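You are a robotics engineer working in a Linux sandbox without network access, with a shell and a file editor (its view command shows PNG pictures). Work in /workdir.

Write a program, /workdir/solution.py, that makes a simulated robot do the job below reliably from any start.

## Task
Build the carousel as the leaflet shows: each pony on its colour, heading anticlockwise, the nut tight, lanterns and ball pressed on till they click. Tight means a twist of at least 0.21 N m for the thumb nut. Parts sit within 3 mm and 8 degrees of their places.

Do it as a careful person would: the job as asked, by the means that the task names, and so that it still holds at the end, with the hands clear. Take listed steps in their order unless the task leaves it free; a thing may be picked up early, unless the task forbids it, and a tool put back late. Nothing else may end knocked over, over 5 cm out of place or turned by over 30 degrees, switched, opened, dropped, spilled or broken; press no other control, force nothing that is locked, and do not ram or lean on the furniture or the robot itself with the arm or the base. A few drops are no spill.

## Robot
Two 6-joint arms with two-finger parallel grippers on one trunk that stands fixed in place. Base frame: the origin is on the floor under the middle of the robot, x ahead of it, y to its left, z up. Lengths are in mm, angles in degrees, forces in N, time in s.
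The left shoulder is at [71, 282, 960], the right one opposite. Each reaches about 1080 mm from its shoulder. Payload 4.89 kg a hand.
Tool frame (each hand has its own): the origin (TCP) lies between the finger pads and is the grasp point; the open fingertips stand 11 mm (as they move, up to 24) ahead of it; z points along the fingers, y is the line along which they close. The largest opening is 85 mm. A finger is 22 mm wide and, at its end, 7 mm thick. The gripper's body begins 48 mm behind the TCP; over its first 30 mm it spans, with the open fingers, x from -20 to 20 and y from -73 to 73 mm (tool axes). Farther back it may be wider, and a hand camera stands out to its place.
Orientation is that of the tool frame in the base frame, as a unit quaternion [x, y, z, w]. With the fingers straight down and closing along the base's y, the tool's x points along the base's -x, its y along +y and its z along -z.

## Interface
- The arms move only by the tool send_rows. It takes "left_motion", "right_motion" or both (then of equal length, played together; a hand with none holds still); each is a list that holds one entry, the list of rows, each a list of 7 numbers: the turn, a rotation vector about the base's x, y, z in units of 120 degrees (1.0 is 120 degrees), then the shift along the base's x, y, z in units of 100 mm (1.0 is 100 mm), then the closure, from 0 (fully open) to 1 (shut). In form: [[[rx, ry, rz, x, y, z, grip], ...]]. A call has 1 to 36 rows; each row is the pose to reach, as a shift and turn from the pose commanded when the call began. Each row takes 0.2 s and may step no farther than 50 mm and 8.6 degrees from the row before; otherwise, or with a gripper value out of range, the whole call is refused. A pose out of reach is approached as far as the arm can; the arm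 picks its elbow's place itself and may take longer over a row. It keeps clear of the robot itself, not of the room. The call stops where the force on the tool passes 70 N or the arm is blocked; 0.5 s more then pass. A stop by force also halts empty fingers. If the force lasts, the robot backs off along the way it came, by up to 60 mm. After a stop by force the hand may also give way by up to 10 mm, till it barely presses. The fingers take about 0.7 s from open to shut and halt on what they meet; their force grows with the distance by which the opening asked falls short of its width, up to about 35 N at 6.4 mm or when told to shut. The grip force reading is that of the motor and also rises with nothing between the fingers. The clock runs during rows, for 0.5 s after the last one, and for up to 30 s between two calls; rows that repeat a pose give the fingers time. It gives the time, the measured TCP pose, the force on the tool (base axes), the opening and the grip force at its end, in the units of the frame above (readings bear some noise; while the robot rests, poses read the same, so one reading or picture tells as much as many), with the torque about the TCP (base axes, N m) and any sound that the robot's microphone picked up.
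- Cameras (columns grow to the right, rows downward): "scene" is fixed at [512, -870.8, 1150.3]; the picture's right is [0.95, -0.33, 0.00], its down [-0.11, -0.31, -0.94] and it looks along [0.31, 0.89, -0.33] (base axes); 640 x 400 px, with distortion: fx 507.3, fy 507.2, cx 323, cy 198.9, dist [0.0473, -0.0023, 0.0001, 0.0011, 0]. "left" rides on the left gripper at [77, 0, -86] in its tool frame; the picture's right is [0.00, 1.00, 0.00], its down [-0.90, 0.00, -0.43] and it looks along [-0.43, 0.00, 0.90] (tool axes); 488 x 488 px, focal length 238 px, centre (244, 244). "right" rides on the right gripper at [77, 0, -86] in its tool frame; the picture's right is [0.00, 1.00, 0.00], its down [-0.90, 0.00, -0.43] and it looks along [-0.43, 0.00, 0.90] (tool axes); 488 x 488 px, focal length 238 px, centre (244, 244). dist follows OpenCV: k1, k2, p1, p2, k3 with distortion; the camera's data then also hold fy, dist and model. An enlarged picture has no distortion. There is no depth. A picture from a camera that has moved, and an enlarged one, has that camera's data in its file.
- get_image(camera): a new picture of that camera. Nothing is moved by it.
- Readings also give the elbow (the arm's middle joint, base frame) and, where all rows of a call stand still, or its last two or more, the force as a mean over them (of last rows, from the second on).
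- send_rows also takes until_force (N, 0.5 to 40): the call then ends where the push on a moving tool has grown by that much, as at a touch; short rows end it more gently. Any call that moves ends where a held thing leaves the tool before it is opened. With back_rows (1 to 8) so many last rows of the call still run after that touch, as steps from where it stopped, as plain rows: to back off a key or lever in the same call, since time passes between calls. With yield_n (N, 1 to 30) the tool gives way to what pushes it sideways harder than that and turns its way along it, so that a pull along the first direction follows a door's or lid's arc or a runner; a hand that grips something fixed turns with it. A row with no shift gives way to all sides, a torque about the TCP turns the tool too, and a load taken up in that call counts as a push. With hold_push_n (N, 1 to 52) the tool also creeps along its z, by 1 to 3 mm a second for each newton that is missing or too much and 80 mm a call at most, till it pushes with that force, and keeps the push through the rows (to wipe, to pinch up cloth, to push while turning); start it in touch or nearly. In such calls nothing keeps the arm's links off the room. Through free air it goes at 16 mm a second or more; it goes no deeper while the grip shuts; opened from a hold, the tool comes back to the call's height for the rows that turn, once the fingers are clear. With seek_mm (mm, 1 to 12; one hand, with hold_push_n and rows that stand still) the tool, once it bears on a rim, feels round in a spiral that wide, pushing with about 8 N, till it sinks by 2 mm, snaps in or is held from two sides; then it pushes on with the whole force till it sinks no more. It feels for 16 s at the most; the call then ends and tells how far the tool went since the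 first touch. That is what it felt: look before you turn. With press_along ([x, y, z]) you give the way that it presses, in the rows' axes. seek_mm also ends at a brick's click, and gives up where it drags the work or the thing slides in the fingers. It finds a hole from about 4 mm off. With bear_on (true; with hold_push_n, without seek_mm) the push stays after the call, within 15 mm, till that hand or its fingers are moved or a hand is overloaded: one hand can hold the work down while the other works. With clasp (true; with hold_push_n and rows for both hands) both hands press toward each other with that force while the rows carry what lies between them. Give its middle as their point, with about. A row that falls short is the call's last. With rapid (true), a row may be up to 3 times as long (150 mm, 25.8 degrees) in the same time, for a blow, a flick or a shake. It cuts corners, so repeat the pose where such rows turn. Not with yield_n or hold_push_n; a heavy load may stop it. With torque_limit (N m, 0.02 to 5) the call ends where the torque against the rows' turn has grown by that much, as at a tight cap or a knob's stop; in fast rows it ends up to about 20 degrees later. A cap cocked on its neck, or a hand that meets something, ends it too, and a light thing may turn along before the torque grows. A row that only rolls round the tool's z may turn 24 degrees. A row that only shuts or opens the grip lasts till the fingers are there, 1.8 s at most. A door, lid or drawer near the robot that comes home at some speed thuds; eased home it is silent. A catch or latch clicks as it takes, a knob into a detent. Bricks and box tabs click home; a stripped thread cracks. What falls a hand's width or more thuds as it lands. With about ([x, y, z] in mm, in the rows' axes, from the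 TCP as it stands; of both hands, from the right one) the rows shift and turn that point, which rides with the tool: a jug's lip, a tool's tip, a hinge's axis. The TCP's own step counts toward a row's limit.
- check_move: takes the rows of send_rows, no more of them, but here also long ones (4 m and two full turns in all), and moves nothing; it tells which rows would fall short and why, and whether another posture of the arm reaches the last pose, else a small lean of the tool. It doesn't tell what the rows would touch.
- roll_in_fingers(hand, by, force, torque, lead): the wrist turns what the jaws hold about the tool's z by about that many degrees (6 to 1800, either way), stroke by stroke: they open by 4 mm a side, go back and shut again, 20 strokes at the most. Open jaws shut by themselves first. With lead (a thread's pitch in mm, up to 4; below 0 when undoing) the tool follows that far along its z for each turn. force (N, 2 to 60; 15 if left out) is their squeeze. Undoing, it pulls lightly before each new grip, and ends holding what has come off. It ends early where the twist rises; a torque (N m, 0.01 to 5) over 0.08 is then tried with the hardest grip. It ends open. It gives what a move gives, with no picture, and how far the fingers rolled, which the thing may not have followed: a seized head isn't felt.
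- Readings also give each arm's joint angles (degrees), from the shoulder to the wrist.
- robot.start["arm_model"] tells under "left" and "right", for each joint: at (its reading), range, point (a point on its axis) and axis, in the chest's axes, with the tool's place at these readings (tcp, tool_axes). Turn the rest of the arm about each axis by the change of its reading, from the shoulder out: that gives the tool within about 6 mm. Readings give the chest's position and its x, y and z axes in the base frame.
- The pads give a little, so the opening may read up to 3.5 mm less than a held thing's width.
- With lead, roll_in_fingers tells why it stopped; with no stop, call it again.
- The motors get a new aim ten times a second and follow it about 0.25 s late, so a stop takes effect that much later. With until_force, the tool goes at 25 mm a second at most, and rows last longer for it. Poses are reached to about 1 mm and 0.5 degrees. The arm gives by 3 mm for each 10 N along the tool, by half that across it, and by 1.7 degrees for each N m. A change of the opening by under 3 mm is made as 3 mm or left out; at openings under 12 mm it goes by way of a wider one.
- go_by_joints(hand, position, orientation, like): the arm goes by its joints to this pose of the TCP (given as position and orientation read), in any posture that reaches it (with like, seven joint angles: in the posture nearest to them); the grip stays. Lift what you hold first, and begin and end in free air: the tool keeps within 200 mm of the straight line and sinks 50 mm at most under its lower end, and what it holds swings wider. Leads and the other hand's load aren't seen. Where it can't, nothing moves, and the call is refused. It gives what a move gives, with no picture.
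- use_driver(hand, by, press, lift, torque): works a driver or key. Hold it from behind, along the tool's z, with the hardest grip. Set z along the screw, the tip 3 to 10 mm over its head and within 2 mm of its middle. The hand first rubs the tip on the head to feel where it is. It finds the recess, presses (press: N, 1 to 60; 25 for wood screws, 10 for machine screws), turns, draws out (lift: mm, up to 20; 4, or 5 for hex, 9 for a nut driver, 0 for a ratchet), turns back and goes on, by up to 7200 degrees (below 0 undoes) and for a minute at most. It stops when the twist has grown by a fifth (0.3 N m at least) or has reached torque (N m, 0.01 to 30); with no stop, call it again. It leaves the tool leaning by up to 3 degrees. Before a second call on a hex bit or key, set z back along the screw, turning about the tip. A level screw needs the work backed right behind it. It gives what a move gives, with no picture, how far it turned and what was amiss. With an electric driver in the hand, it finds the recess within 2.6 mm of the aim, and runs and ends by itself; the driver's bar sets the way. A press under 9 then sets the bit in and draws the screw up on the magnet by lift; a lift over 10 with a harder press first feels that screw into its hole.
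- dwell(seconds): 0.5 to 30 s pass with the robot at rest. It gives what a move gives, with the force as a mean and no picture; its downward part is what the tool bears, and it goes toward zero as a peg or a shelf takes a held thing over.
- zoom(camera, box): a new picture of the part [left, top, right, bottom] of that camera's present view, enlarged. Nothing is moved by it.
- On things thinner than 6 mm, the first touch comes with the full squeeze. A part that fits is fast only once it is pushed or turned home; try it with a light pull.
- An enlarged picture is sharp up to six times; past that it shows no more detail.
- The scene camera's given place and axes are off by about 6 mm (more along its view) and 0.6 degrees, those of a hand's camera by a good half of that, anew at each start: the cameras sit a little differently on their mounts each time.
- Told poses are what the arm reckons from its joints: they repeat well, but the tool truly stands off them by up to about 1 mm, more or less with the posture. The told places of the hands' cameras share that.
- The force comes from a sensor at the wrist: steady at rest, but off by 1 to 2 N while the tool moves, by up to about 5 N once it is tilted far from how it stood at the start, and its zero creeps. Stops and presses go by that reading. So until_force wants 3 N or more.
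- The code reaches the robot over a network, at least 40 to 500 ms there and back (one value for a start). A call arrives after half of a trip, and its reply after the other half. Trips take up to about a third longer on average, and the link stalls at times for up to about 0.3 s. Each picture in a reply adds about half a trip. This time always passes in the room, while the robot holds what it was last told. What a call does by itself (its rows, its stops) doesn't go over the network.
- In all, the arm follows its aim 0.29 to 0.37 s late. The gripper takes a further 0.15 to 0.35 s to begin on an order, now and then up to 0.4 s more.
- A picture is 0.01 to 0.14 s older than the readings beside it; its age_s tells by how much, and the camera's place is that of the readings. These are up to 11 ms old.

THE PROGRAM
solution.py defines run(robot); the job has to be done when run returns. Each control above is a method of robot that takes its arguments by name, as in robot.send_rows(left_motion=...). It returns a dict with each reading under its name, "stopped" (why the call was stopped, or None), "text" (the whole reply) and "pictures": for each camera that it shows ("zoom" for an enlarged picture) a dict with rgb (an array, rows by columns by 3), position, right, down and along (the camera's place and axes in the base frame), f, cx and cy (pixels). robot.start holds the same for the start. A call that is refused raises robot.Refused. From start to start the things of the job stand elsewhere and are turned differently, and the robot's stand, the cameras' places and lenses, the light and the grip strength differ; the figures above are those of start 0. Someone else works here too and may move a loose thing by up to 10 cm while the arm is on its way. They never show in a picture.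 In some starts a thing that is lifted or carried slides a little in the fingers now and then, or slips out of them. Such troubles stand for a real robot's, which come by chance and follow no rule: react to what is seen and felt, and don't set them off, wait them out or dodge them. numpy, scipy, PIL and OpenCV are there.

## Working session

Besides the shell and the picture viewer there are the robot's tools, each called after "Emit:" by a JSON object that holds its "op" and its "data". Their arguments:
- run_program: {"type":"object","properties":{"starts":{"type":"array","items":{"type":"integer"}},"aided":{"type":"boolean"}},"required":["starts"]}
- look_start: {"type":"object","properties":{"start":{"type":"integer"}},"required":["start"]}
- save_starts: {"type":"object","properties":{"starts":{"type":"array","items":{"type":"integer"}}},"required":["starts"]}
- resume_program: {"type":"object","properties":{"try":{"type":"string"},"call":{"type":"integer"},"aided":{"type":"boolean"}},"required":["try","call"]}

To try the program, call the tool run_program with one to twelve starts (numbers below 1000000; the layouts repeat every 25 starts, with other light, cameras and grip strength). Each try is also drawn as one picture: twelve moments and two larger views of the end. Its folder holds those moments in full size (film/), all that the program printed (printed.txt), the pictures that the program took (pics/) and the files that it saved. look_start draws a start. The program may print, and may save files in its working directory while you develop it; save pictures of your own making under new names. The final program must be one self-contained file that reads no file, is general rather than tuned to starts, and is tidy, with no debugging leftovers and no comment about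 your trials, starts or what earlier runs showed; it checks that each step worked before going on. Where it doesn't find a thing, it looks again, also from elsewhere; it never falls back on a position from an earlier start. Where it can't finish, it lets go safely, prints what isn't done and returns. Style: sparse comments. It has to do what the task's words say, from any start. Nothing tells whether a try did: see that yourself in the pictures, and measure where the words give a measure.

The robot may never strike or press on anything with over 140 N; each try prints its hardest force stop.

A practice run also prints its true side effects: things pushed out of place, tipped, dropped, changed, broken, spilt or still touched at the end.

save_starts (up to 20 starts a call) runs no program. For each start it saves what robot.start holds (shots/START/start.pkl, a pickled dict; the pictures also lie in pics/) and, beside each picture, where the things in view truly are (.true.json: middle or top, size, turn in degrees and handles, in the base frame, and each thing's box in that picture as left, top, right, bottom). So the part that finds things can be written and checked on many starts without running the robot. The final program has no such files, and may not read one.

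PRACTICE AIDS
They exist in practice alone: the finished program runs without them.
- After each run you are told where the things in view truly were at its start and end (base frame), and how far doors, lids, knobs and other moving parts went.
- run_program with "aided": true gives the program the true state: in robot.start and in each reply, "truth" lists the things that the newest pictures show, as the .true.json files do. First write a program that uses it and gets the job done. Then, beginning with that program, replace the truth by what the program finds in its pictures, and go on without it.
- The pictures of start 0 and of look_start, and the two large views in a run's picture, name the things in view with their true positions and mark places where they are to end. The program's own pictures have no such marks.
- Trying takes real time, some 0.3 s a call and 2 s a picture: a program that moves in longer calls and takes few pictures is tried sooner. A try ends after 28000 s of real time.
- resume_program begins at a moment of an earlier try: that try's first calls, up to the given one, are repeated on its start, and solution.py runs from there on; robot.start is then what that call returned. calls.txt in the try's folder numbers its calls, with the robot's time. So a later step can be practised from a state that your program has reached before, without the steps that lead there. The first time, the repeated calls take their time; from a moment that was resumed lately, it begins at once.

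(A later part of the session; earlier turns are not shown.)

```bash
cd /workdir && cp -r src dev/src_025 && cat dev/hand_eval.py dev/plan_eval.py dev/v0.py && ls runs | tail -20
```

```text
exec(open('dev/v0.py').read())
import re,collections
def cases(pattern='025_start*'):
    for f in sorted(glob.glob(f'runs/{pattern}/log.txt')):
        d=collections.OrderedDict(); run=f.split('/')[1]
        for l in open(f):
            m=re.match(r'\[(\d+) \d+\]  fit look_in_hand (.*?) (\d\.\d\d) (.*)',l)
            if m: d.setdefault(int(m[1]),[]).append(float(m[3]))
        for n,sc in d.items():
            if len(sc)>1 and max(sc)>0.1:
                v,th,others,T0,b=loadfit(run,n); H=v.hands[0].pose; axes=H[:3,:3]; pivot=apply(H,[0,0,15])
                slide,tw=[(7,0),(0,0),(0,15),(0,-15),(0,30),(0,-30)][len(sc)-2]
                held=turned(shifted(T0,-slide*unit(axes[:,2]-UP)),turn(axes[:,1],-tw),pivot)
                yield run,n,v,th,others,held,axes,pivot
def search(v,part,others,held,axes,pivot):
    part.put(held); first=best=fit([v],part,others,[0.8,1,0.8,1,2.5,1],[3,1.5,1,0.7],axes),part.pose
    for twist,slide in itertools.product([0,15,-15,30,-30],[0,6,12,-6]):
        if best[0]<0.45:
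            part.put(shifted(turned(held,turn(axes[:,1],twist),pivot),axes@[0.7*slide,0,0.7*slide]))
            score=fit([v],part,others,[4,1.5,4,2,8,2],[4,2.5,1.5,1,0.7],axes)
            best=max(best,(score-0.12,part.pose),key=lambda r:r[0])
    return first,best
if __name__=='__main__':
    ims=[]
    for run,n,v,th,others,held,axes,pivot in cases():
        first,best=search(v,th,others,held,axes,pivot); T=best[1]
        print(run,n,th.name,f'{first[0]:.2f} {best[0]:.2f}',(apply(T,th.centre)-apply(held,th.centre))@axes,rotvec(T[:3,:3]@held[:3,:3].T)@axes, 'CHANGED' if best is not first else '')
        if best is not first and th.name=='lantern' or th.name=='ball':
            for T,s in (first[1],first[0]),(best[1],best[0]): th.put(T); ims.append(overlay(v,[th],others,size=236,name=f'{run[-3:]} {n} {s:.2f}',crop=1.6))
    sheet(ims)
exec(open('/workdir/dev/v0.py').read())
def desc(T,P):
    G=inverse(P)@T; z=G[:3,2]; tilt=angle_between(z,-UP)*np.sign(G[2,0]+1e-9); return f'b{tilt:.0f}'
def plan_all(b,tag):
    arms=fakearms(); P=Planner(b,arms); job=Builder.__new__(Builder); job.bench=b; s=f'{tag} deck {b.deck.pose[:2,3].round()}: '; t0=time.time()
    for step in job.steps():
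        if any(p.carrier is b.deck and norm(apply(p.local,p.centre)-apply(step.place,p.centre))<1 for p in step.parts): continue
        parts=[p for p in step.parts if p.carrier is None]; goal=b.deck.pose@step.place; s+=f' {step.name[:2]}'; t=time.time()
        for _ in range(6):
            try: plan=P.next_move(parts,goal,step.travel); rest=plan.rest
            except Trouble as e: s+=f':FAIL({e})'; parts[0].put(step.place,b.deck); break
            if rest is None:
                s+=f':{plan.arm.name[0]}{plan.merit:.1f}{desc(plan.pick,plan.part.pose)}'+('n' if plan.holds.opening<plan.holds.width+10 else ''); plan.part.put(step.place,b.deck); break
            s+=f'[{plan.part.name[:2]} {plan.merit:.1f} {plan.holds.opening:.0f}/{plan.holds.width:.0f}]'; plan.part.put(rest)
        if time.time()-t>15: s+=f'({time.time()-t:.0f}s)'
    print(s,f'{time.time()-t0:.0f}s',flush=True)
for a in sys.argv[1:] or STARTS:
    plan_all(loadworld(int(a)) if str(a).isdigit() else fromstate(a)[0],a)
import sys,pickle,time; sys.path.insert(0,'/workdir')
import glob
for _f in sorted(glob.glob('/workdir/src/*.py')): exec(compile(open(_f).read(),_f,'exec'))
from PIL import Image,ImageDraw
np.set_printoptions(precision=2,suppress=True,linewidth=170)
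def se3(v): return pose(rotation(v[3:]),v[:3])
def sheet(ims,out='/tmp/a.png',W=1900):
    x=y=h=0; pos=[]
    for i in ims:
        if x+i.width>W: x=0;y+=h;h=0
        pos.append((x,y)); x+=i.width; h=max(h,i.height)
    M=Image.new('RGB',(W if y else x,y+h))
    for i,p in zip(ims,pos): M.paste(i,p)
    M.save(out)
def overlay(view,things,others=(),size=470,crop=False,name='',reach=1.0,found=True):
    rgb=(np.clip(view.rgb*view.lens.balance,0,1)**0.8*255).astype(np.uint8)
    os_=[Outline(view,t,[o for o in list(others)+list(things) if o is not t]).search(reach) for t in things]
    box=(0,0,len(rgb),len(rgb))
    if crop:
        p=np.vstack([view.project(apply(t.pose,t.points)) for t in things]).clip(0,len(rgb)); c=(p.min(0)+p.max(0))/2; h=max((p.max(0)-p.min(0)).max()/2*(1.25 if crop is True else crop),12)
        box=(int(c[0]-h),int(c[1]-h),int(c[0]-h)+int(2*h),int(c[1]-h)+int(2*h))
    k=size/(box[2]-box[0]); im=Image.fromarray(rgb).crop(box).resize((size,size),Image.BICUBIC); d=ImageDraw.Draw(im)
    for t,o in zip(things,os_):
        ag=o.agreement(t.pose) if len(o.pixels) else []
        for p,a in zip(o.pixels,ag):
            x,y=(p+.5-box[:2])*k; d.rectangle([x-.5,y-.5,x+.5,y+.5],fill=(0,255,0) if a>.5 else (255,255,0) if a>.15 else (255,0,255))
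    d.text((3,3),name,fill=(255,255,255),stroke_width=1,stroke_fill=(0,0,0))
    return im
def loadpic(path):
    import json
    j=json.load(open(path[:-4]+'.json')); j['rgb']=np.array(Image.open(path).convert('RGB')); return j
K1={'left':np.array([0.61,1.,-4.88,-0.12,0.55,-0.6]),'right':np.array([-2.04,-3.2,0.06,0.13,-0.06,-0.24])}
def lenses1():
    L={}
    for h in K1: L[h]=Lens(); L[h].offset=se3(K1[h])
    return L
def residuals(views,thing,others=()):
    out={}
    for v in views:
        o=Outline(v,thing,others).search(1.2); m=o.misses(thing.pose)
        for c,l,x,s in zip(o.colours,o.local,m,o.strength):
            if s>.3: out.setdefault(c,[]).append(x)
    return {str(c):(len(x),round(float(np.median(x)),2),round(float(np.std(x)),2)) for c,x in out.items()}
def loadstart(n):
    f=glob.glob('/workdir/runs/01[01]_start%d/data.pkl'%n)[0]; D=pickle.load(open(f,'rb')); C=pickle.load(open('/workdir/dev/cal.pkl','rb')); L={}
    for h in ('left','right'):
        L[h]=Lens(); L[h].offset,L[h].balance,T=C[f[9:],h]
    tr=[t for t in D['truth'] if 'deck' in t['name']][0]
    V={k:[View(x[1],L[x[0]],x[2]) for x in D[k]] for k in ('over','deck','wide')}
    return V,T,D['truth'],pose(turn(UP,tr['yaw']+90.),[*tr['centre'][:2],751])
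STARTS=[100,104,106,109,105,107,110,113,116,119,122,124]
def loadworld(n):
    W=pickle.load(open(f'/workdir/dev/world{n}.pkl','rb')); b=Bench(); b.board.put(W['board']); b.leaflet.put(W['leaflet']); b.deck.put(W['deck'])
    for p,T in zip(b.parts,W['parts']): p.put(T)
    return b
def start1():
    D=pickle.load(open('/workdir/runs/007_start1/geo.pkl','rb')); L=lenses1()
    VS={k:[View(x[1],L[x[0]],85) for x in v] for k,v in D.items()}
    dk=deck().put(pose(p=[810,40,777]))
    for h in L:
        vs=[v for v in VS['deck'] if v.lens is L[h]]
        if vs: balance_colours(vs,dk)
    return VS,L,dk
def resmap(views,thing,others=(),key=None,reach=1.2,each=False):
    out={}
    for v in views:
        T0=thing.pose
        if each: fit([v],thing,others,[1,1,1,.5,.5,.5],[1.5,1,.7])
        o=Outline(v,thing,others).search(reach); m=o.misses(thing.pose)
        for c,l,x,s in zip(o.colours,o.local,m,o.strength):
            if s>.4: out.setdefault((str(c),*key(l)),[]).append(x)
        thing.put(T0)
    return ' '.join(f"{k}:{len(x)} {np.median(x):+.2f}" for k,x in sorted(out.items()) if len(x)>7)
def shapefit(make,p0,groups,others=lambda:[],iters=4,each=0.0,sig=1.0,reach=(1.5,1.2,1,.8,.8,.8)):
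    """groups: list of (views,T). Fits shape params; pose per group (+ small freedom per view)."""
    p=np.array(p0,float); Ts=[[T for v in vs] for vs,T in groups]; GT=[T for _,T in groups]
    for it in range(iters):
        th=make(*p); n=len(p); ths=[make(*(p+0.1*np.eye(n)[k])) for k in range(n)]
        nv=sum(len(vs) for vs,_ in groups); N=n+6*len(groups)+6*nv; H=np.zeros((N,N)); g=np.zeros(N); iv=0; ms=[]
        H[:n,:n]+=np.eye(n)/sig**2; g[:n]+=(np.array(p0)-p)/sig**2
        for gi,(vs,_) in enumerate(groups):
            a=n+6*gi; H[a:a+6,a:a+6]+=np.eye(6)*0.05
            for vi,v in enumerate(vs):
                T=Ts[gi][vi]; th.put(T); o=Outline(v,th,others()).search(reach[it]); m=o.misses(T); piv=apply(T,th.centre); b_=n+6*len(groups)+6*iv; iv+=1
                W=np.diag(np.r_[[each+1e-3]*3,[each*.3+1e-3]*3]**-2); H[b_:b_+6,b_:b_+6]+=W
                g[b_:b_+6]+=W@np.r_[apply(GT[gi],th.centre)-piv,rotvec(GT[gi][:3,:3]@T[:3,:3].T)]
                if not len(m): continue
                Jp=o.slopes(T,piv); J=np.zeros((len(m),N)); J[:,a:a+6]=Jp; J[:,b_:b_+6]=Jp
                # nearest vertices carry the shape derivative
                d=np.zeros((len(m),n,3)); P=th.points; dP=np.stack([(t.points-P)/0.1 for t in ths],1); k0=0; best=np.full(len(m),9.)
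                for pc in th.pieces:
                    Q=pc.points; px=v.project(apply(T,Q)); ok=(o.colours==pc.colour)&(abs(pc.distance(o.local))<0.02)
                    if ok.any():
                        h=cv2.convexHull(px.astype(np.float32),returnPoints=False)[:,0]; A,B=Q[h],Q[np.roll(h,-1)]; X_=o.local[ok]
                        t=np.clip(((X_[:,None]-A)*(B-A)).sum(-1)/np.maximum(((B-A)**2).sum(-1),1e-9),0,1); e=norm(X_[:,None]-A-t[...,None]*(B-A),axis=2); j=e.argmin(1); r=np.arange(len(j))
                        dd=dP[k0+h[j]]*(1-t[r,j])[:,None,None]+dP[k0+np.roll(h,-1)[j]]*t[r,j][:,None,None]; idx=np.flatnonzero(ok); up=e[r,j]<best[idx]; d[idx[up]]=dd[up]; best[idx[up]]=e[r,j][up]
                    k0+=len(Q)
                J[:,:n]=np.einsum('ij,ikj->ik',Jp[:,:3]@T[:3,:3],d)
                w=o.strength*o.trust/0.2**2/(1+(m/(0.4*reach[it]))**2)**2*.3; H+=J.T@(J*w[:,None]); g+=J.T@(m*w); ms+=list(m[o.strength>.4])
        x=np.linalg.solve(H,g); p=p+x[:n]; iv=0
        for gi,(vs,_) in enumerate(groups):
            s=x[n+6*gi:n+6*gi+6]; mv=lambda T,s: shifted(turned(T,rotation(s[3:]),apply(T,th.centre)),s[:3]); GT[gi]=mv(GT[gi],s)
            for vi in range(len(vs)): b_=n+6*len(groups)+6*iv; iv+=1; Ts[gi][vi]=mv(Ts[gi][vi],s+x[b_:b_+6])
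    print('p',p,'sd',np.sqrt(np.diag(np.linalg.inv(H))[:n]),'mad',round(np.median(np.abs(ms)),3),len(ms),[ (T[:3,3].round(1),T[:3,2].round(3)) for T in GT])
    return make(*p),Ts
class FakeArm:
    def __init__(s,name,side): s.name,s.side=name,side; s.held=None; s.width=s.opening=85; s.lens=Lens(); s.set(home(side)); s.parked=s.body
    def set(s,T): s.pose=T; s.body=arm_body(T,s.side)
def fakearms():
    a=[FakeArm('left',1),FakeArm('right',-1)]; a[0].partner,a[1].partner=a[1],a[0]; return a
def fromstate(S):
    if isinstance(S,str): S=pickle.load(open(f'/workdir/runs/{S}.pkl','rb'))
    b=Bench(); arms=fakearms(); b.board.put(S['board']); b.leaflet.put(S['leaflet']); b.deck.put(S['deck']); C={None:None,'deck':b.deck,'left':arms[0],'right':arms[1]}
    for p,(T,c) in zip(b.parts,S['parts']):
        p.put(T,C[c])
        if c in('left','right'): C[c].held=p; C[c].span=p.width
    for a,(o,bal,op) in zip(arms,S['lens']): a.lens.offset,a.lens.balance,a.opening=o,bal,op
    return b,arms
def loadfit(run,n):
    vs,name,T0,T1,S=pickle.load(open(f'/workdir/runs/{run}/fit{n}.pkl','rb')); told,rgb,f,mid,off,bal,hands,w=vs[0]; b,arms=fromstate(S)
    L=Lens(); L.offset,L.balance=off,bal; v=View(dict(right=told[:3,0],down=told[:3,1],along=told[:3,2],position=told[:3,3],rgb=rgb,f=f,cx=mid[0]+.5,cy=mid[1]+.5),L,w)
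    v.rgb=rgb.astype(np.float32)/255
    for a in arms:
        if a.held: a.set(hands[0])
    if name=='carousel': th=b.carousel(); others=b.scenery()
    elif name=='deck': th=deck(); others=[]
    else:
        th=min([p for p in b.parts if p.name==name and p.local is not None],key=lambda p:norm(p.pose-T1)); others=b.things(th)
    th.put(T1); return v,th,others,T0,b
def showfits(run,ns,size=470,out='/tmp/a.png'):
    ims=[]
    for n in ns:
        v,th,others,T0,b=loadfit(run,n); ims.append(overlay(v,[th],others,size=size,name=f'{n} {th.name}'))
    sheet(ims,out)
019_start104
019_start108
019_start110
020_start110
021_start110
022_start110
023_start110
024_start110
025_start111
025_start112
025_start114
025_start115
025_start117
025_start118
025_start120
025_start121
025_start123
025_start125
025_start129
025_start144
```

```bash
cd /workdir && for s in 111 112 114 115 118 120 121 125 129; do echo "== $s"; grep -E "roll|twist|thread_left" runs/025_start$s/log.txt | cut -c1-150 | head -40; done
```

```text
== 111
[782 1521]  fit thread_left nut 0.43 [ 0.3 -0.2 -0.8] [ 0.2 -0.1  0. ]
[782 1521]  thread_left 6.20 deck [809.8 -10.7] -1.7
[784 1576]    !! fingers rolled: 720.0 / strokes: 6
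[784 1576]  roll (np.float64(720.0), 0.3) f [ 0.4 -0.2  0.7]
[786 1576]  fit thread_left nut 0.41 [ 0.2 -0.2 -1.2] [ 0.2 -0.2 -0. ]
[786 1576]  thread_left 3.77 deck [809.7 -10.7] -1.7
[788 1632]    !! fingers rolled: 720.0 / strokes: 6
[788 1632]  roll (np.float64(720.0), 0.3) f [ 0.1 -0.9  0.1]
[790 1632]  fit thread_left nut 0.42 [ 0.2 -0.1 -1. ] [ 0.1 -0.2 -0. ]
[790 1632]  thread_left 1.55 deck [809.7 -10.6] -1.7
[792 1688]    !! fingers rolled: 720.0 / strokes: 6
[792 1688]  roll (np.float64(720.0), 0.3) f [-0.4 -0.7  0.8]
[794 1688]  fit thread_left nut 0.42 [ 0.2 -0.  -1. ] [ 0.1 -0.2 -0. ]
[794 1688]  thread_left -0.74 deck [809.5 -10.9] -1.8
[798 1694]  twist -0.033
[811 1711]  twist 0.150
[815 1715]  twist 0.183
[819 1720]  twist 0.170
[823 1724]  twist 0.167
[827 1729]  twist 0.227
[831 1733]  twist 0.200
[835 1738]  twist 0.227
[839 1742]  twist 0.290
== 112
[517 1241]  fit thread_left nut 0.76 [ 0.   0.3 -0.5] [-0.2 -0.3  0. ]
[517 1241]  thread_left 6.51 deck [811.7  40.1] -4.0
[519 1297]    !! fingers rolled: 720.0 / strokes: 6
[519 1297]  roll (np.float64(720.0), 0.3) f [-0.8 -0.4  0.2]
[521 1297]  fit thread_left nut 0.77 [ 0.1  0.2 -1. ] [-0.1 -0.3 -0. ]
[521 1297]  thread_left 4.29 deck [811.5  40.1] -4.1
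[523 1353]    !! fingers rolled: 720.0 / strokes: 6
[523 1353]  roll (np.float64(720.0), 0.3) f [-0.5 -0.3 -0.2]
[525 1353]  fit thread_left nut 0.75 [ 0.2  0.1 -1.2] [-0.1 -0.2 -0. ]
[525 1353]  thread_left 1.88 deck [811.4  40.4] -4.1
[527 1409]    !! fingers rolled: 720.0 / strokes: 6
[527 1409]  roll (np.float64(720.0), 0.3) f [-0.5 -0.6  0. ]
[529 1409]  fit thread_left nut 0.72 [ 0.2  0.1 -1.2] [-0.1 -0.2 -0. ]
[529 1409]  thread_left -0.59 deck [811.4  40.2] -4.2
[533 1416]  twist 0.007
[548 1439]  twist 0.093
[553 1446]  twist 0.170
[557 1452]  twist 0.187
[561 1457]  twist 0.197
[565 1463]  twist 0.210
[569 1468]  twist 0.223
[573 1474]  twist 0.233
[577 1479]  twist 0.263
[581 1485]  twist 0.307
== 114
[563 1185]  fit thread_left nut 0.45 [ 0.1 -0.1 -1.2] [ 0.1 -0.2 -0. ]
[563 1185]  thread_left 5.84 deck [808.4 -59. ] 0.1
[565 1241]    !! fingers rolled: 720.0 / strokes: 6
[565 1241]  roll (np.float64(720.0), 0.3) f [ 0.9  0.3 -0.1]
[567 1241]  fit thread_left nut 0.44 [ 0.1 -0.  -1. ] [ 0.1 -0.2  0. ]
[567 1241]  thread_left 3.58 deck [808.5 -58.9] 0.1
[569 1297]    !! fingers rolled: 720.0 / strokes: 6
[569 1297]  roll (np.float64(720.0), 0.3) f [ 1.   1.8 -0.2]
[571 1297]  fit thread_left nut 0.43 [ 0.2 -0.  -1.2] [ 0.1 -0.2  0. ]
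[571 1297]  thread_left 1.18 deck [808.4 -58.7] 0.1
[575 1303]  twist 0.000
[606 1401]    !! fingers rolled: 644.0 / strokes: 6
[606 1401]  roll (np.float64(720.0), 0.3) f [ 0.3  1.4 -0.2]
[608 1401]  fit thread_left nut 0.75 [ 0.3  0.1 -1.5] [-0.2 -0.1  0. ]
[608 1401]  thread_left -1.49 deck [808.7 -58.4] -0.0
[615 1415]  twist 0.017
[620 1422]  twist 0.220
[624 1427]  twist 0.310
== 115
[591 1311]  fit thread_left nut 0.42 [-0.   0.3 -1.6] [ 0.1 -0.2  0. ]
[591 1311]  thread_left 5.37 deck [810.9  -9.8] 0.4
[593 1366]    !! fingers rolled: 720.0 / strokes: 6
[593 1366]  roll (np.float64(720.0), 0.3) f [-1.5  0.3 -0.2]
[595 1366]  fit thread_left nut 0.39 [-0.   0.1 -0.9] [ 0.1 -0.2 -0. ]
[595 1366]  thread_left 3.22 deck [810.7  -9.5] 0.4
[597 1422]    !! fingers rolled: 720.0 / strokes: 6
[597 1422]  roll (np.float64(720.0), 0.3) f [-0.5  0.  -0.1]
[599 1422]  fit thread_left nut 0.38 [-0.1  0.2 -1.3] [ 0.2 -0.2  0. ]
[599 1422]  thread_left 0.65 deck [810.8  -9.6] 0.4
[603 1428]  twist -0.007
[634 1515]    !! fingers rolled: 620.0 / strokes: 5
[634 1515]  roll (np.float64(619.4911189924484), 0.3) f [-1.2 -0.3 -0.2]
[636 1515]  fit thread_left nut 0.71 [-0.1  0.1 -1.3] [-0.1 -0.3 -0. ]
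[636 1515]  thread_left -1.27 deck [810.8 -10.3] 0.2
[642 1527]  twist 0.000
[673 1586]    !! fingers rolled: 19.0 / strokes: 2
[673 1586]  roll (np.float64(120.0), 0.3) f [-0.5 -0.1  0.4]
[675 1586]  fit thread_left nut 0.65 [-0.2  0.4 -0.4] [-0.  -0.3 -0. ]
[675 1586]  thread_left -1.71 deck [810.9 -10.1] -0.6
[681 1596]  twist -0.003
[686 1604]  twist 0.173
[703 1626]  twist 0.177
[707 1632]  twist 0.183
[711 1636]  twist 0.217
[715 1642]  twist 0.223
[719 1646]  twist 0.183
[723 1651]  twist 0.193
[727 1656]  twist 0.190
[731 1661]  twist 0.180
[739 1686]    !! fingers rolled: 0.0 / strokes: 2
[739 1686]  roll (np.float64(120.0), 0.3) f [-0.4 -0.5  0.1]
[741 1686]  fit thread_left nut 0.40 [-0.1  0.4 -0.4] [ 0.1 -0.2  0. ]
[741 1686]  thread_left -2.07 deck [810.7  -9.8] -1.3
[745 1692]  twist -0.020
[750 1699]  twist 0.240
[754 1704]  twist 0.230
[758 1709]  twist 0.227
[762 1714]  twist 0.203
[766 1719]  twist 0.203
== 118
[676 1756]  fit thread_left nut 0.51 [ 0.2 -0.  -0.6] [ 0.1 -0.2 -0. ]
[676 1756]  thread_left 6.41 deck [814.3 -54.8] -2.2
[678 1813]    !! fingers rolled: 720.0 / strokes: 6
[678 1813]  roll (np.float64(720.0), 0.3) f [ 0.8 -0.9  0.7]
[680 1813]  fit thread_left nut 0.50 [ 0.2  0.  -1. ] [ 0.1 -0.2 -0. ]
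[680 1813]  thread_left 4.13 deck [814.5 -55. ] -2.1
[682 1872]    !! fingers rolled: 720.0 / strokes: 6
[682 1872]  roll (np.float64(720.0), 0.3) f [ 0.4 -0.9  0.9]
[684 1872]  fit thread_left nut 0.47 [ 0.2  0.1 -1.2] [ 0.1 -0.2  0. ]
[684 1872]  thread_left 1.66 deck [814.4 -54.9] -2.1
[686 1930]    !! fingers rolled: 720.0 / strokes: 6
[686 1930]  roll (np.float64(720.0), 0.3) f [ 1.  -0.8  0.7]
[688 1930]  fit thread_left nut 0.48 [ 0.2  0.1 -1.5] [ 0.1 -0.2 -0. ]
[688 1930]  thread_left -1.09 deck [814.3 -54.9] -2.3
[692 1938]  twist -0.020
[702 1957]  twist 0.143
[706 1963]  twist 0.130
[710 1970]  twist 0.177
[714 1976]  twist 0.190
[718 1982]  twist 0.197
[722 1989]  twist 0.203
[726 1995]  twist 0.217
[730 2002]  twist 0.193
[734 2008]  twist 0.177
[738 2015]  twist 0.197
[742 2021]  twist 0.167
[746 2028]  twist 0.187
[759 2068]    !! fingers rolled: 19.0 / strokes: 2
[759 2068]  roll (np.float64(120.0), 0.3) f [ 0.7 -1.2  0.8]
[761 2068]  fit thread_left nut 0.75 [ 0. -0. -0.] [ 0.  -0.1 -0. ]
[761 2068]  thread_left -1.12 deck [814.  -54.4] -4.2
[767 2081]  twist -0.010
[784 2113]  twist 0.180
[788 2119]  twist 0.220
[792 2126]  twist 0.197
[796 2132]  twist 0.177
[800 2139]  twist 0.193
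[804 2145]  twist 0.177
[808 2152]  twist 0.173
[812 2158]  twist 0.177
== 120
[523 1157]  fit thread_left nut 0.79 [-0.   0.1 -1. ] [-0.1 -0.2 -0. ]
[523 1157]  thread_left 5.97 deck [781.8  44.3] -0.3
[525 1212]    !! fingers rolled: 720.0 / strokes: 6
[525 1212]  roll (np.float64(720.0), 0.3) f [-0.3 -0.6 -0.7]
[527 1212]  fit thread_left nut 0.77 [-0.   0.1 -1.2] [-0.1 -0.2  0. ]
[527 1212]  thread_left 3.49 deck [781.6  44.2] -0.3
[529 1269]    !! fingers rolled: 720.0 / strokes: 6
[529 1269]  roll (np.float64(720.0), 0.3) f [ 0.2 -0.4 -0.4]
[531 1269]  fit thread_left nut 0.77 [ 0.   0.1 -1.2] [-0.1 -0.2 -0. ]
[531 1269]  thread_left 1.07 deck [781.5  44.3] -0.4
[535 1274]  twist 0.020
[566 1373]    !! fingers rolled: 641.0 / strokes: 6
[566 1373]  roll (np.float64(720.0), 0.3) f [ 0.4 -0.6  0.3]
[568 1373]  fit thread_left nut 0.75 [-0.4  0.1 -1.3] [-0.   0.1  0. ]
[568 1373]  thread_left -1.25 deck [779.8  44.2] -0.5
[575 1385]  twist 0.023
[580 1392]  twist 0.230
[584 1396]  twist 0.253
[588 1401]  twist 0.273
[592 1406]  twist 0.267
[596 1410]  twist 0.237
[600 1415]  twist 0.230
[604 1419]  twist 0.263
[608 1424]  twist 0.220
[612 1428]  twist 0.227
[629 1450]  twist 0.263
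[633 1455]  twist 0.287
[639 1478]    !! fingers rolled: 7.0 / strokes: 2
[639 1478]  roll (np.float64(120.0), 0.3) f [ 0.  -0.6  0.1]
[641 1478]  fit thread_left nut 0.75 [-0.1  0.1 -0.3] [-0.1 -0.2  0. ]
[641 1478]  thread_left -1.51 deck [782.   43.5] -1.5
[645 1483]  twist 0.003
[654 1495]  twist 0.233
[658 1500]  twist 0.270
[662 1504]  twist 0.300
== 121
[527 1147]  fit thread_left nut 0.44 [ 0.2 -0.1 -0.6] [ 0.1 -0.1 -0. ]
[527 1147]  thread_left 6.35 deck [809.2 -58. ] -0.1
[529 1205]    !! fingers rolled: 720.0 / strokes: 6
[529 1205]  roll (np.float64(720.0), 0.3) f [ 0.2  0.  -0.5]
[531 1205]  fit thread_left nut 0.42 [ 0.2  0.  -1. ] [ 0.1 -0.1 -0. ]
[531 1205]  thread_left 4.09 deck [809.  -58.1] -0.2
[533 1262]    !! fingers rolled: 720.0 / strokes: 6
[533 1262]  roll (np.float64(720.0), 0.3) f [ 0.4  0.2 -0.1]
[535 1262]  fit thread_left nut 0.40 [ 0.2  0.  -1.2] [ 0.1 -0.1 -0. ]
[535 1262]  thread_left 1.68 deck [808.9 -57.9] -0.1
[537 1318]    !! fingers rolled: 720.0 / strokes: 6
[537 1318]  roll (np.float64(720.0), 0.3) f [-0.2  0.1 -0.2]
[539 1318]  fit thread_left nut 0.41 [ 0.2 -0.  -1.1] [ 0.1 -0.1  0. ]
[539 1318]  thread_left -0.71 deck [808.9 -57.9] -0.2
[543 1325]  twist 0.000
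[550 1335]  twist 0.197
[554 1340]  twist 0.177
[558 1345]  twist 0.233
[562 1350]  twist 0.203
[566 1356]  twist 0.233
[570 1361]  twist 0.227
[574 1366]  twist 0.277
== 125
[617 1305]  fit thread_left nut 0.41 [0.3 0.  0.4] [0.1 0.  0. ]
[617 1305]  thread_left 7.36 deck [854.7  -8.1] 1.7
[619 1362]    !! fingers rolled: 720.0 / strokes: 6
[619 1362]  roll (np.float64(720.0), 0.3) f [ 0.3 -1.2  0.8]
[621 1362]  fit thread_left nut 0.40 [ 0.3  0.1 -1.2] [ 0. -0. -0.]
[621 1362]  thread_left 4.91 deck [854.2  -7.7] 1.9
[623 1418]    !! fingers rolled: 720.0 / strokes: 6
[623 1418]  roll (np.float64(720.0), 0.3) f [ 0.5 -0.9  0.3]
[625 1418]  fit thread_left nut 0.39 [ 0.4  0.1 -1.4] [ 0.  0. -0.]
[625 1418]  thread_left 2.23 deck [853.9  -7.7] 2.1
[627 1476]    !! fingers rolled: 720.0 / strokes: 6
[627 1476]  roll (np.float64(720.0), 0.3) f [ 0.6 -1.5  0.4]
[629 1476]  fit thread_left nut 0.43 [ 0.3  0.1 -1.2] [ 0.1 -0.  -0. ]
[629 1476]  thread_left -0.23 deck [853.7  -7.5] 2.2
[633 1482]  twist 0.040
[647 1501]  twist 0.223
[651 1506]  twist 0.223
[655 1511]  twist 0.247
[659 1515]  twist 0.263
[663 1520]  twist 0.290
[667 1525]  twist 0.283
[671 1529]  twist 0.300
[675 1534]  twist 0.280
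[679 1539]  twist 0.270
[683 1544]  twist 0.270
[687 1548]  twist 0.263
[691 1553]  twist 0.290
[696 1559]  twist 0.287
[700 1564]  twist 0.297
[749 1622]  fit thread_left nut 0.36 [ 0.4  0.1 -0. ] [-0.  0.  0.]
[749 1622]  thread_left -0.25 deck [854.   -7.5] -12.5
[751 1637]    !! fingers rolled: 0.0 / strokes: 2
[751 1637]  roll (np.float64(359.83096234928104), 0.3) f [ 0.4 -1.1  0.5]
[753 1637]  fit thread_left nut 0.54 [0.3 0.1 0.1] [ 0.1 -0.   0. ]
[753 1637]  thread_left -0.17 deck [854.1  -7.6] -12.6
[757 1643]  twist 0.060
[767 1657]  twist 0.293
[771 1662]  twist 0.390
== 129
[521 1254]  fit thread_left nut 0.34 [ 0.2  0.1 -1.1] [ 0.1 -0.2 -0. ]
[521 1254]  thread_left 5.88 deck [860.6 -11. ] -0.1
[523 1311]    !! fingers rolled: 720.0 / strokes: 6
[523 1311]  roll (np.float64(720.0), 0.3) f [ 0.7 -2.5  1. ]
[525 1311]  fit thread_left nut 0.35 [ 0.2  0.  -1.1] [ 0.1 -0.2 -0. ]
[525 1311]  thread_left 3.50 deck [860.7 -11. ] -0.0
[527 1369]    !! fingers rolled: 720.0 / strokes: 6
[527 1369]  roll (np.float64(720.0), 0.3) f [ 0.5 -2.3  1.1]
[529 1369]  fit thread_left nut 0.29 [ 0.2  0.  -1.3] [ 0.1 -0.1 -0. ]
[529 1369]  thread_left 2.25 deck [860.6 -11.1] -0.0
[531 1433]    !! fingers rolled: 700.0 / strokes: 7
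[531 1433]  roll (np.float64(720.0), 0.3) f [ 0.2 -2.1  0.6]
[533 1433]  fit thread_left nut 0.28 [ 0.2  0.  -2.4] [ 0.  -0.1  0. ]
[533 1433]  thread_left 1.00 deck [860.5 -11.1] 0.0
[537 1440]  twist 0.060
[542 1448]  twist 0.287
[546 1454]  twist 0.260
[550 1460]  twist 0.293
[554 1466]  twist 0.307
[558 1472]  twist 0.310
[562 1478]  twist 0.317
[566 1484]  twist 0.297
[570 1490]  twist 0.313
[574 1496]  twist 0.313
[578 1501]  twist 0.293
[582 1507]  twist 0.313
[586 1513]  twist 0.283
[590 1519]  twist 0.270
[594 1525]  twist 0.287
[598 1531]  twist 0.257
[613 1572]    !! fingers rolled: 9.0 / strokes: 2
[613 1572]  roll (np.float64(719.6322735659875), 0.3) f [ 0.7 -2.6  0.3]
[615 1572]  fit thread_left nut 0.48 [ 0.2 -0.1 -1.7] [ 0.1 -0.2 -0. ]
[615 1572]  thread_left -1.70 deck [860.4 -11.3] -1.4
[621 1584]  twist 0.073
[632 1602]  twist 0.317
[636 1609]  twist 0.350
```

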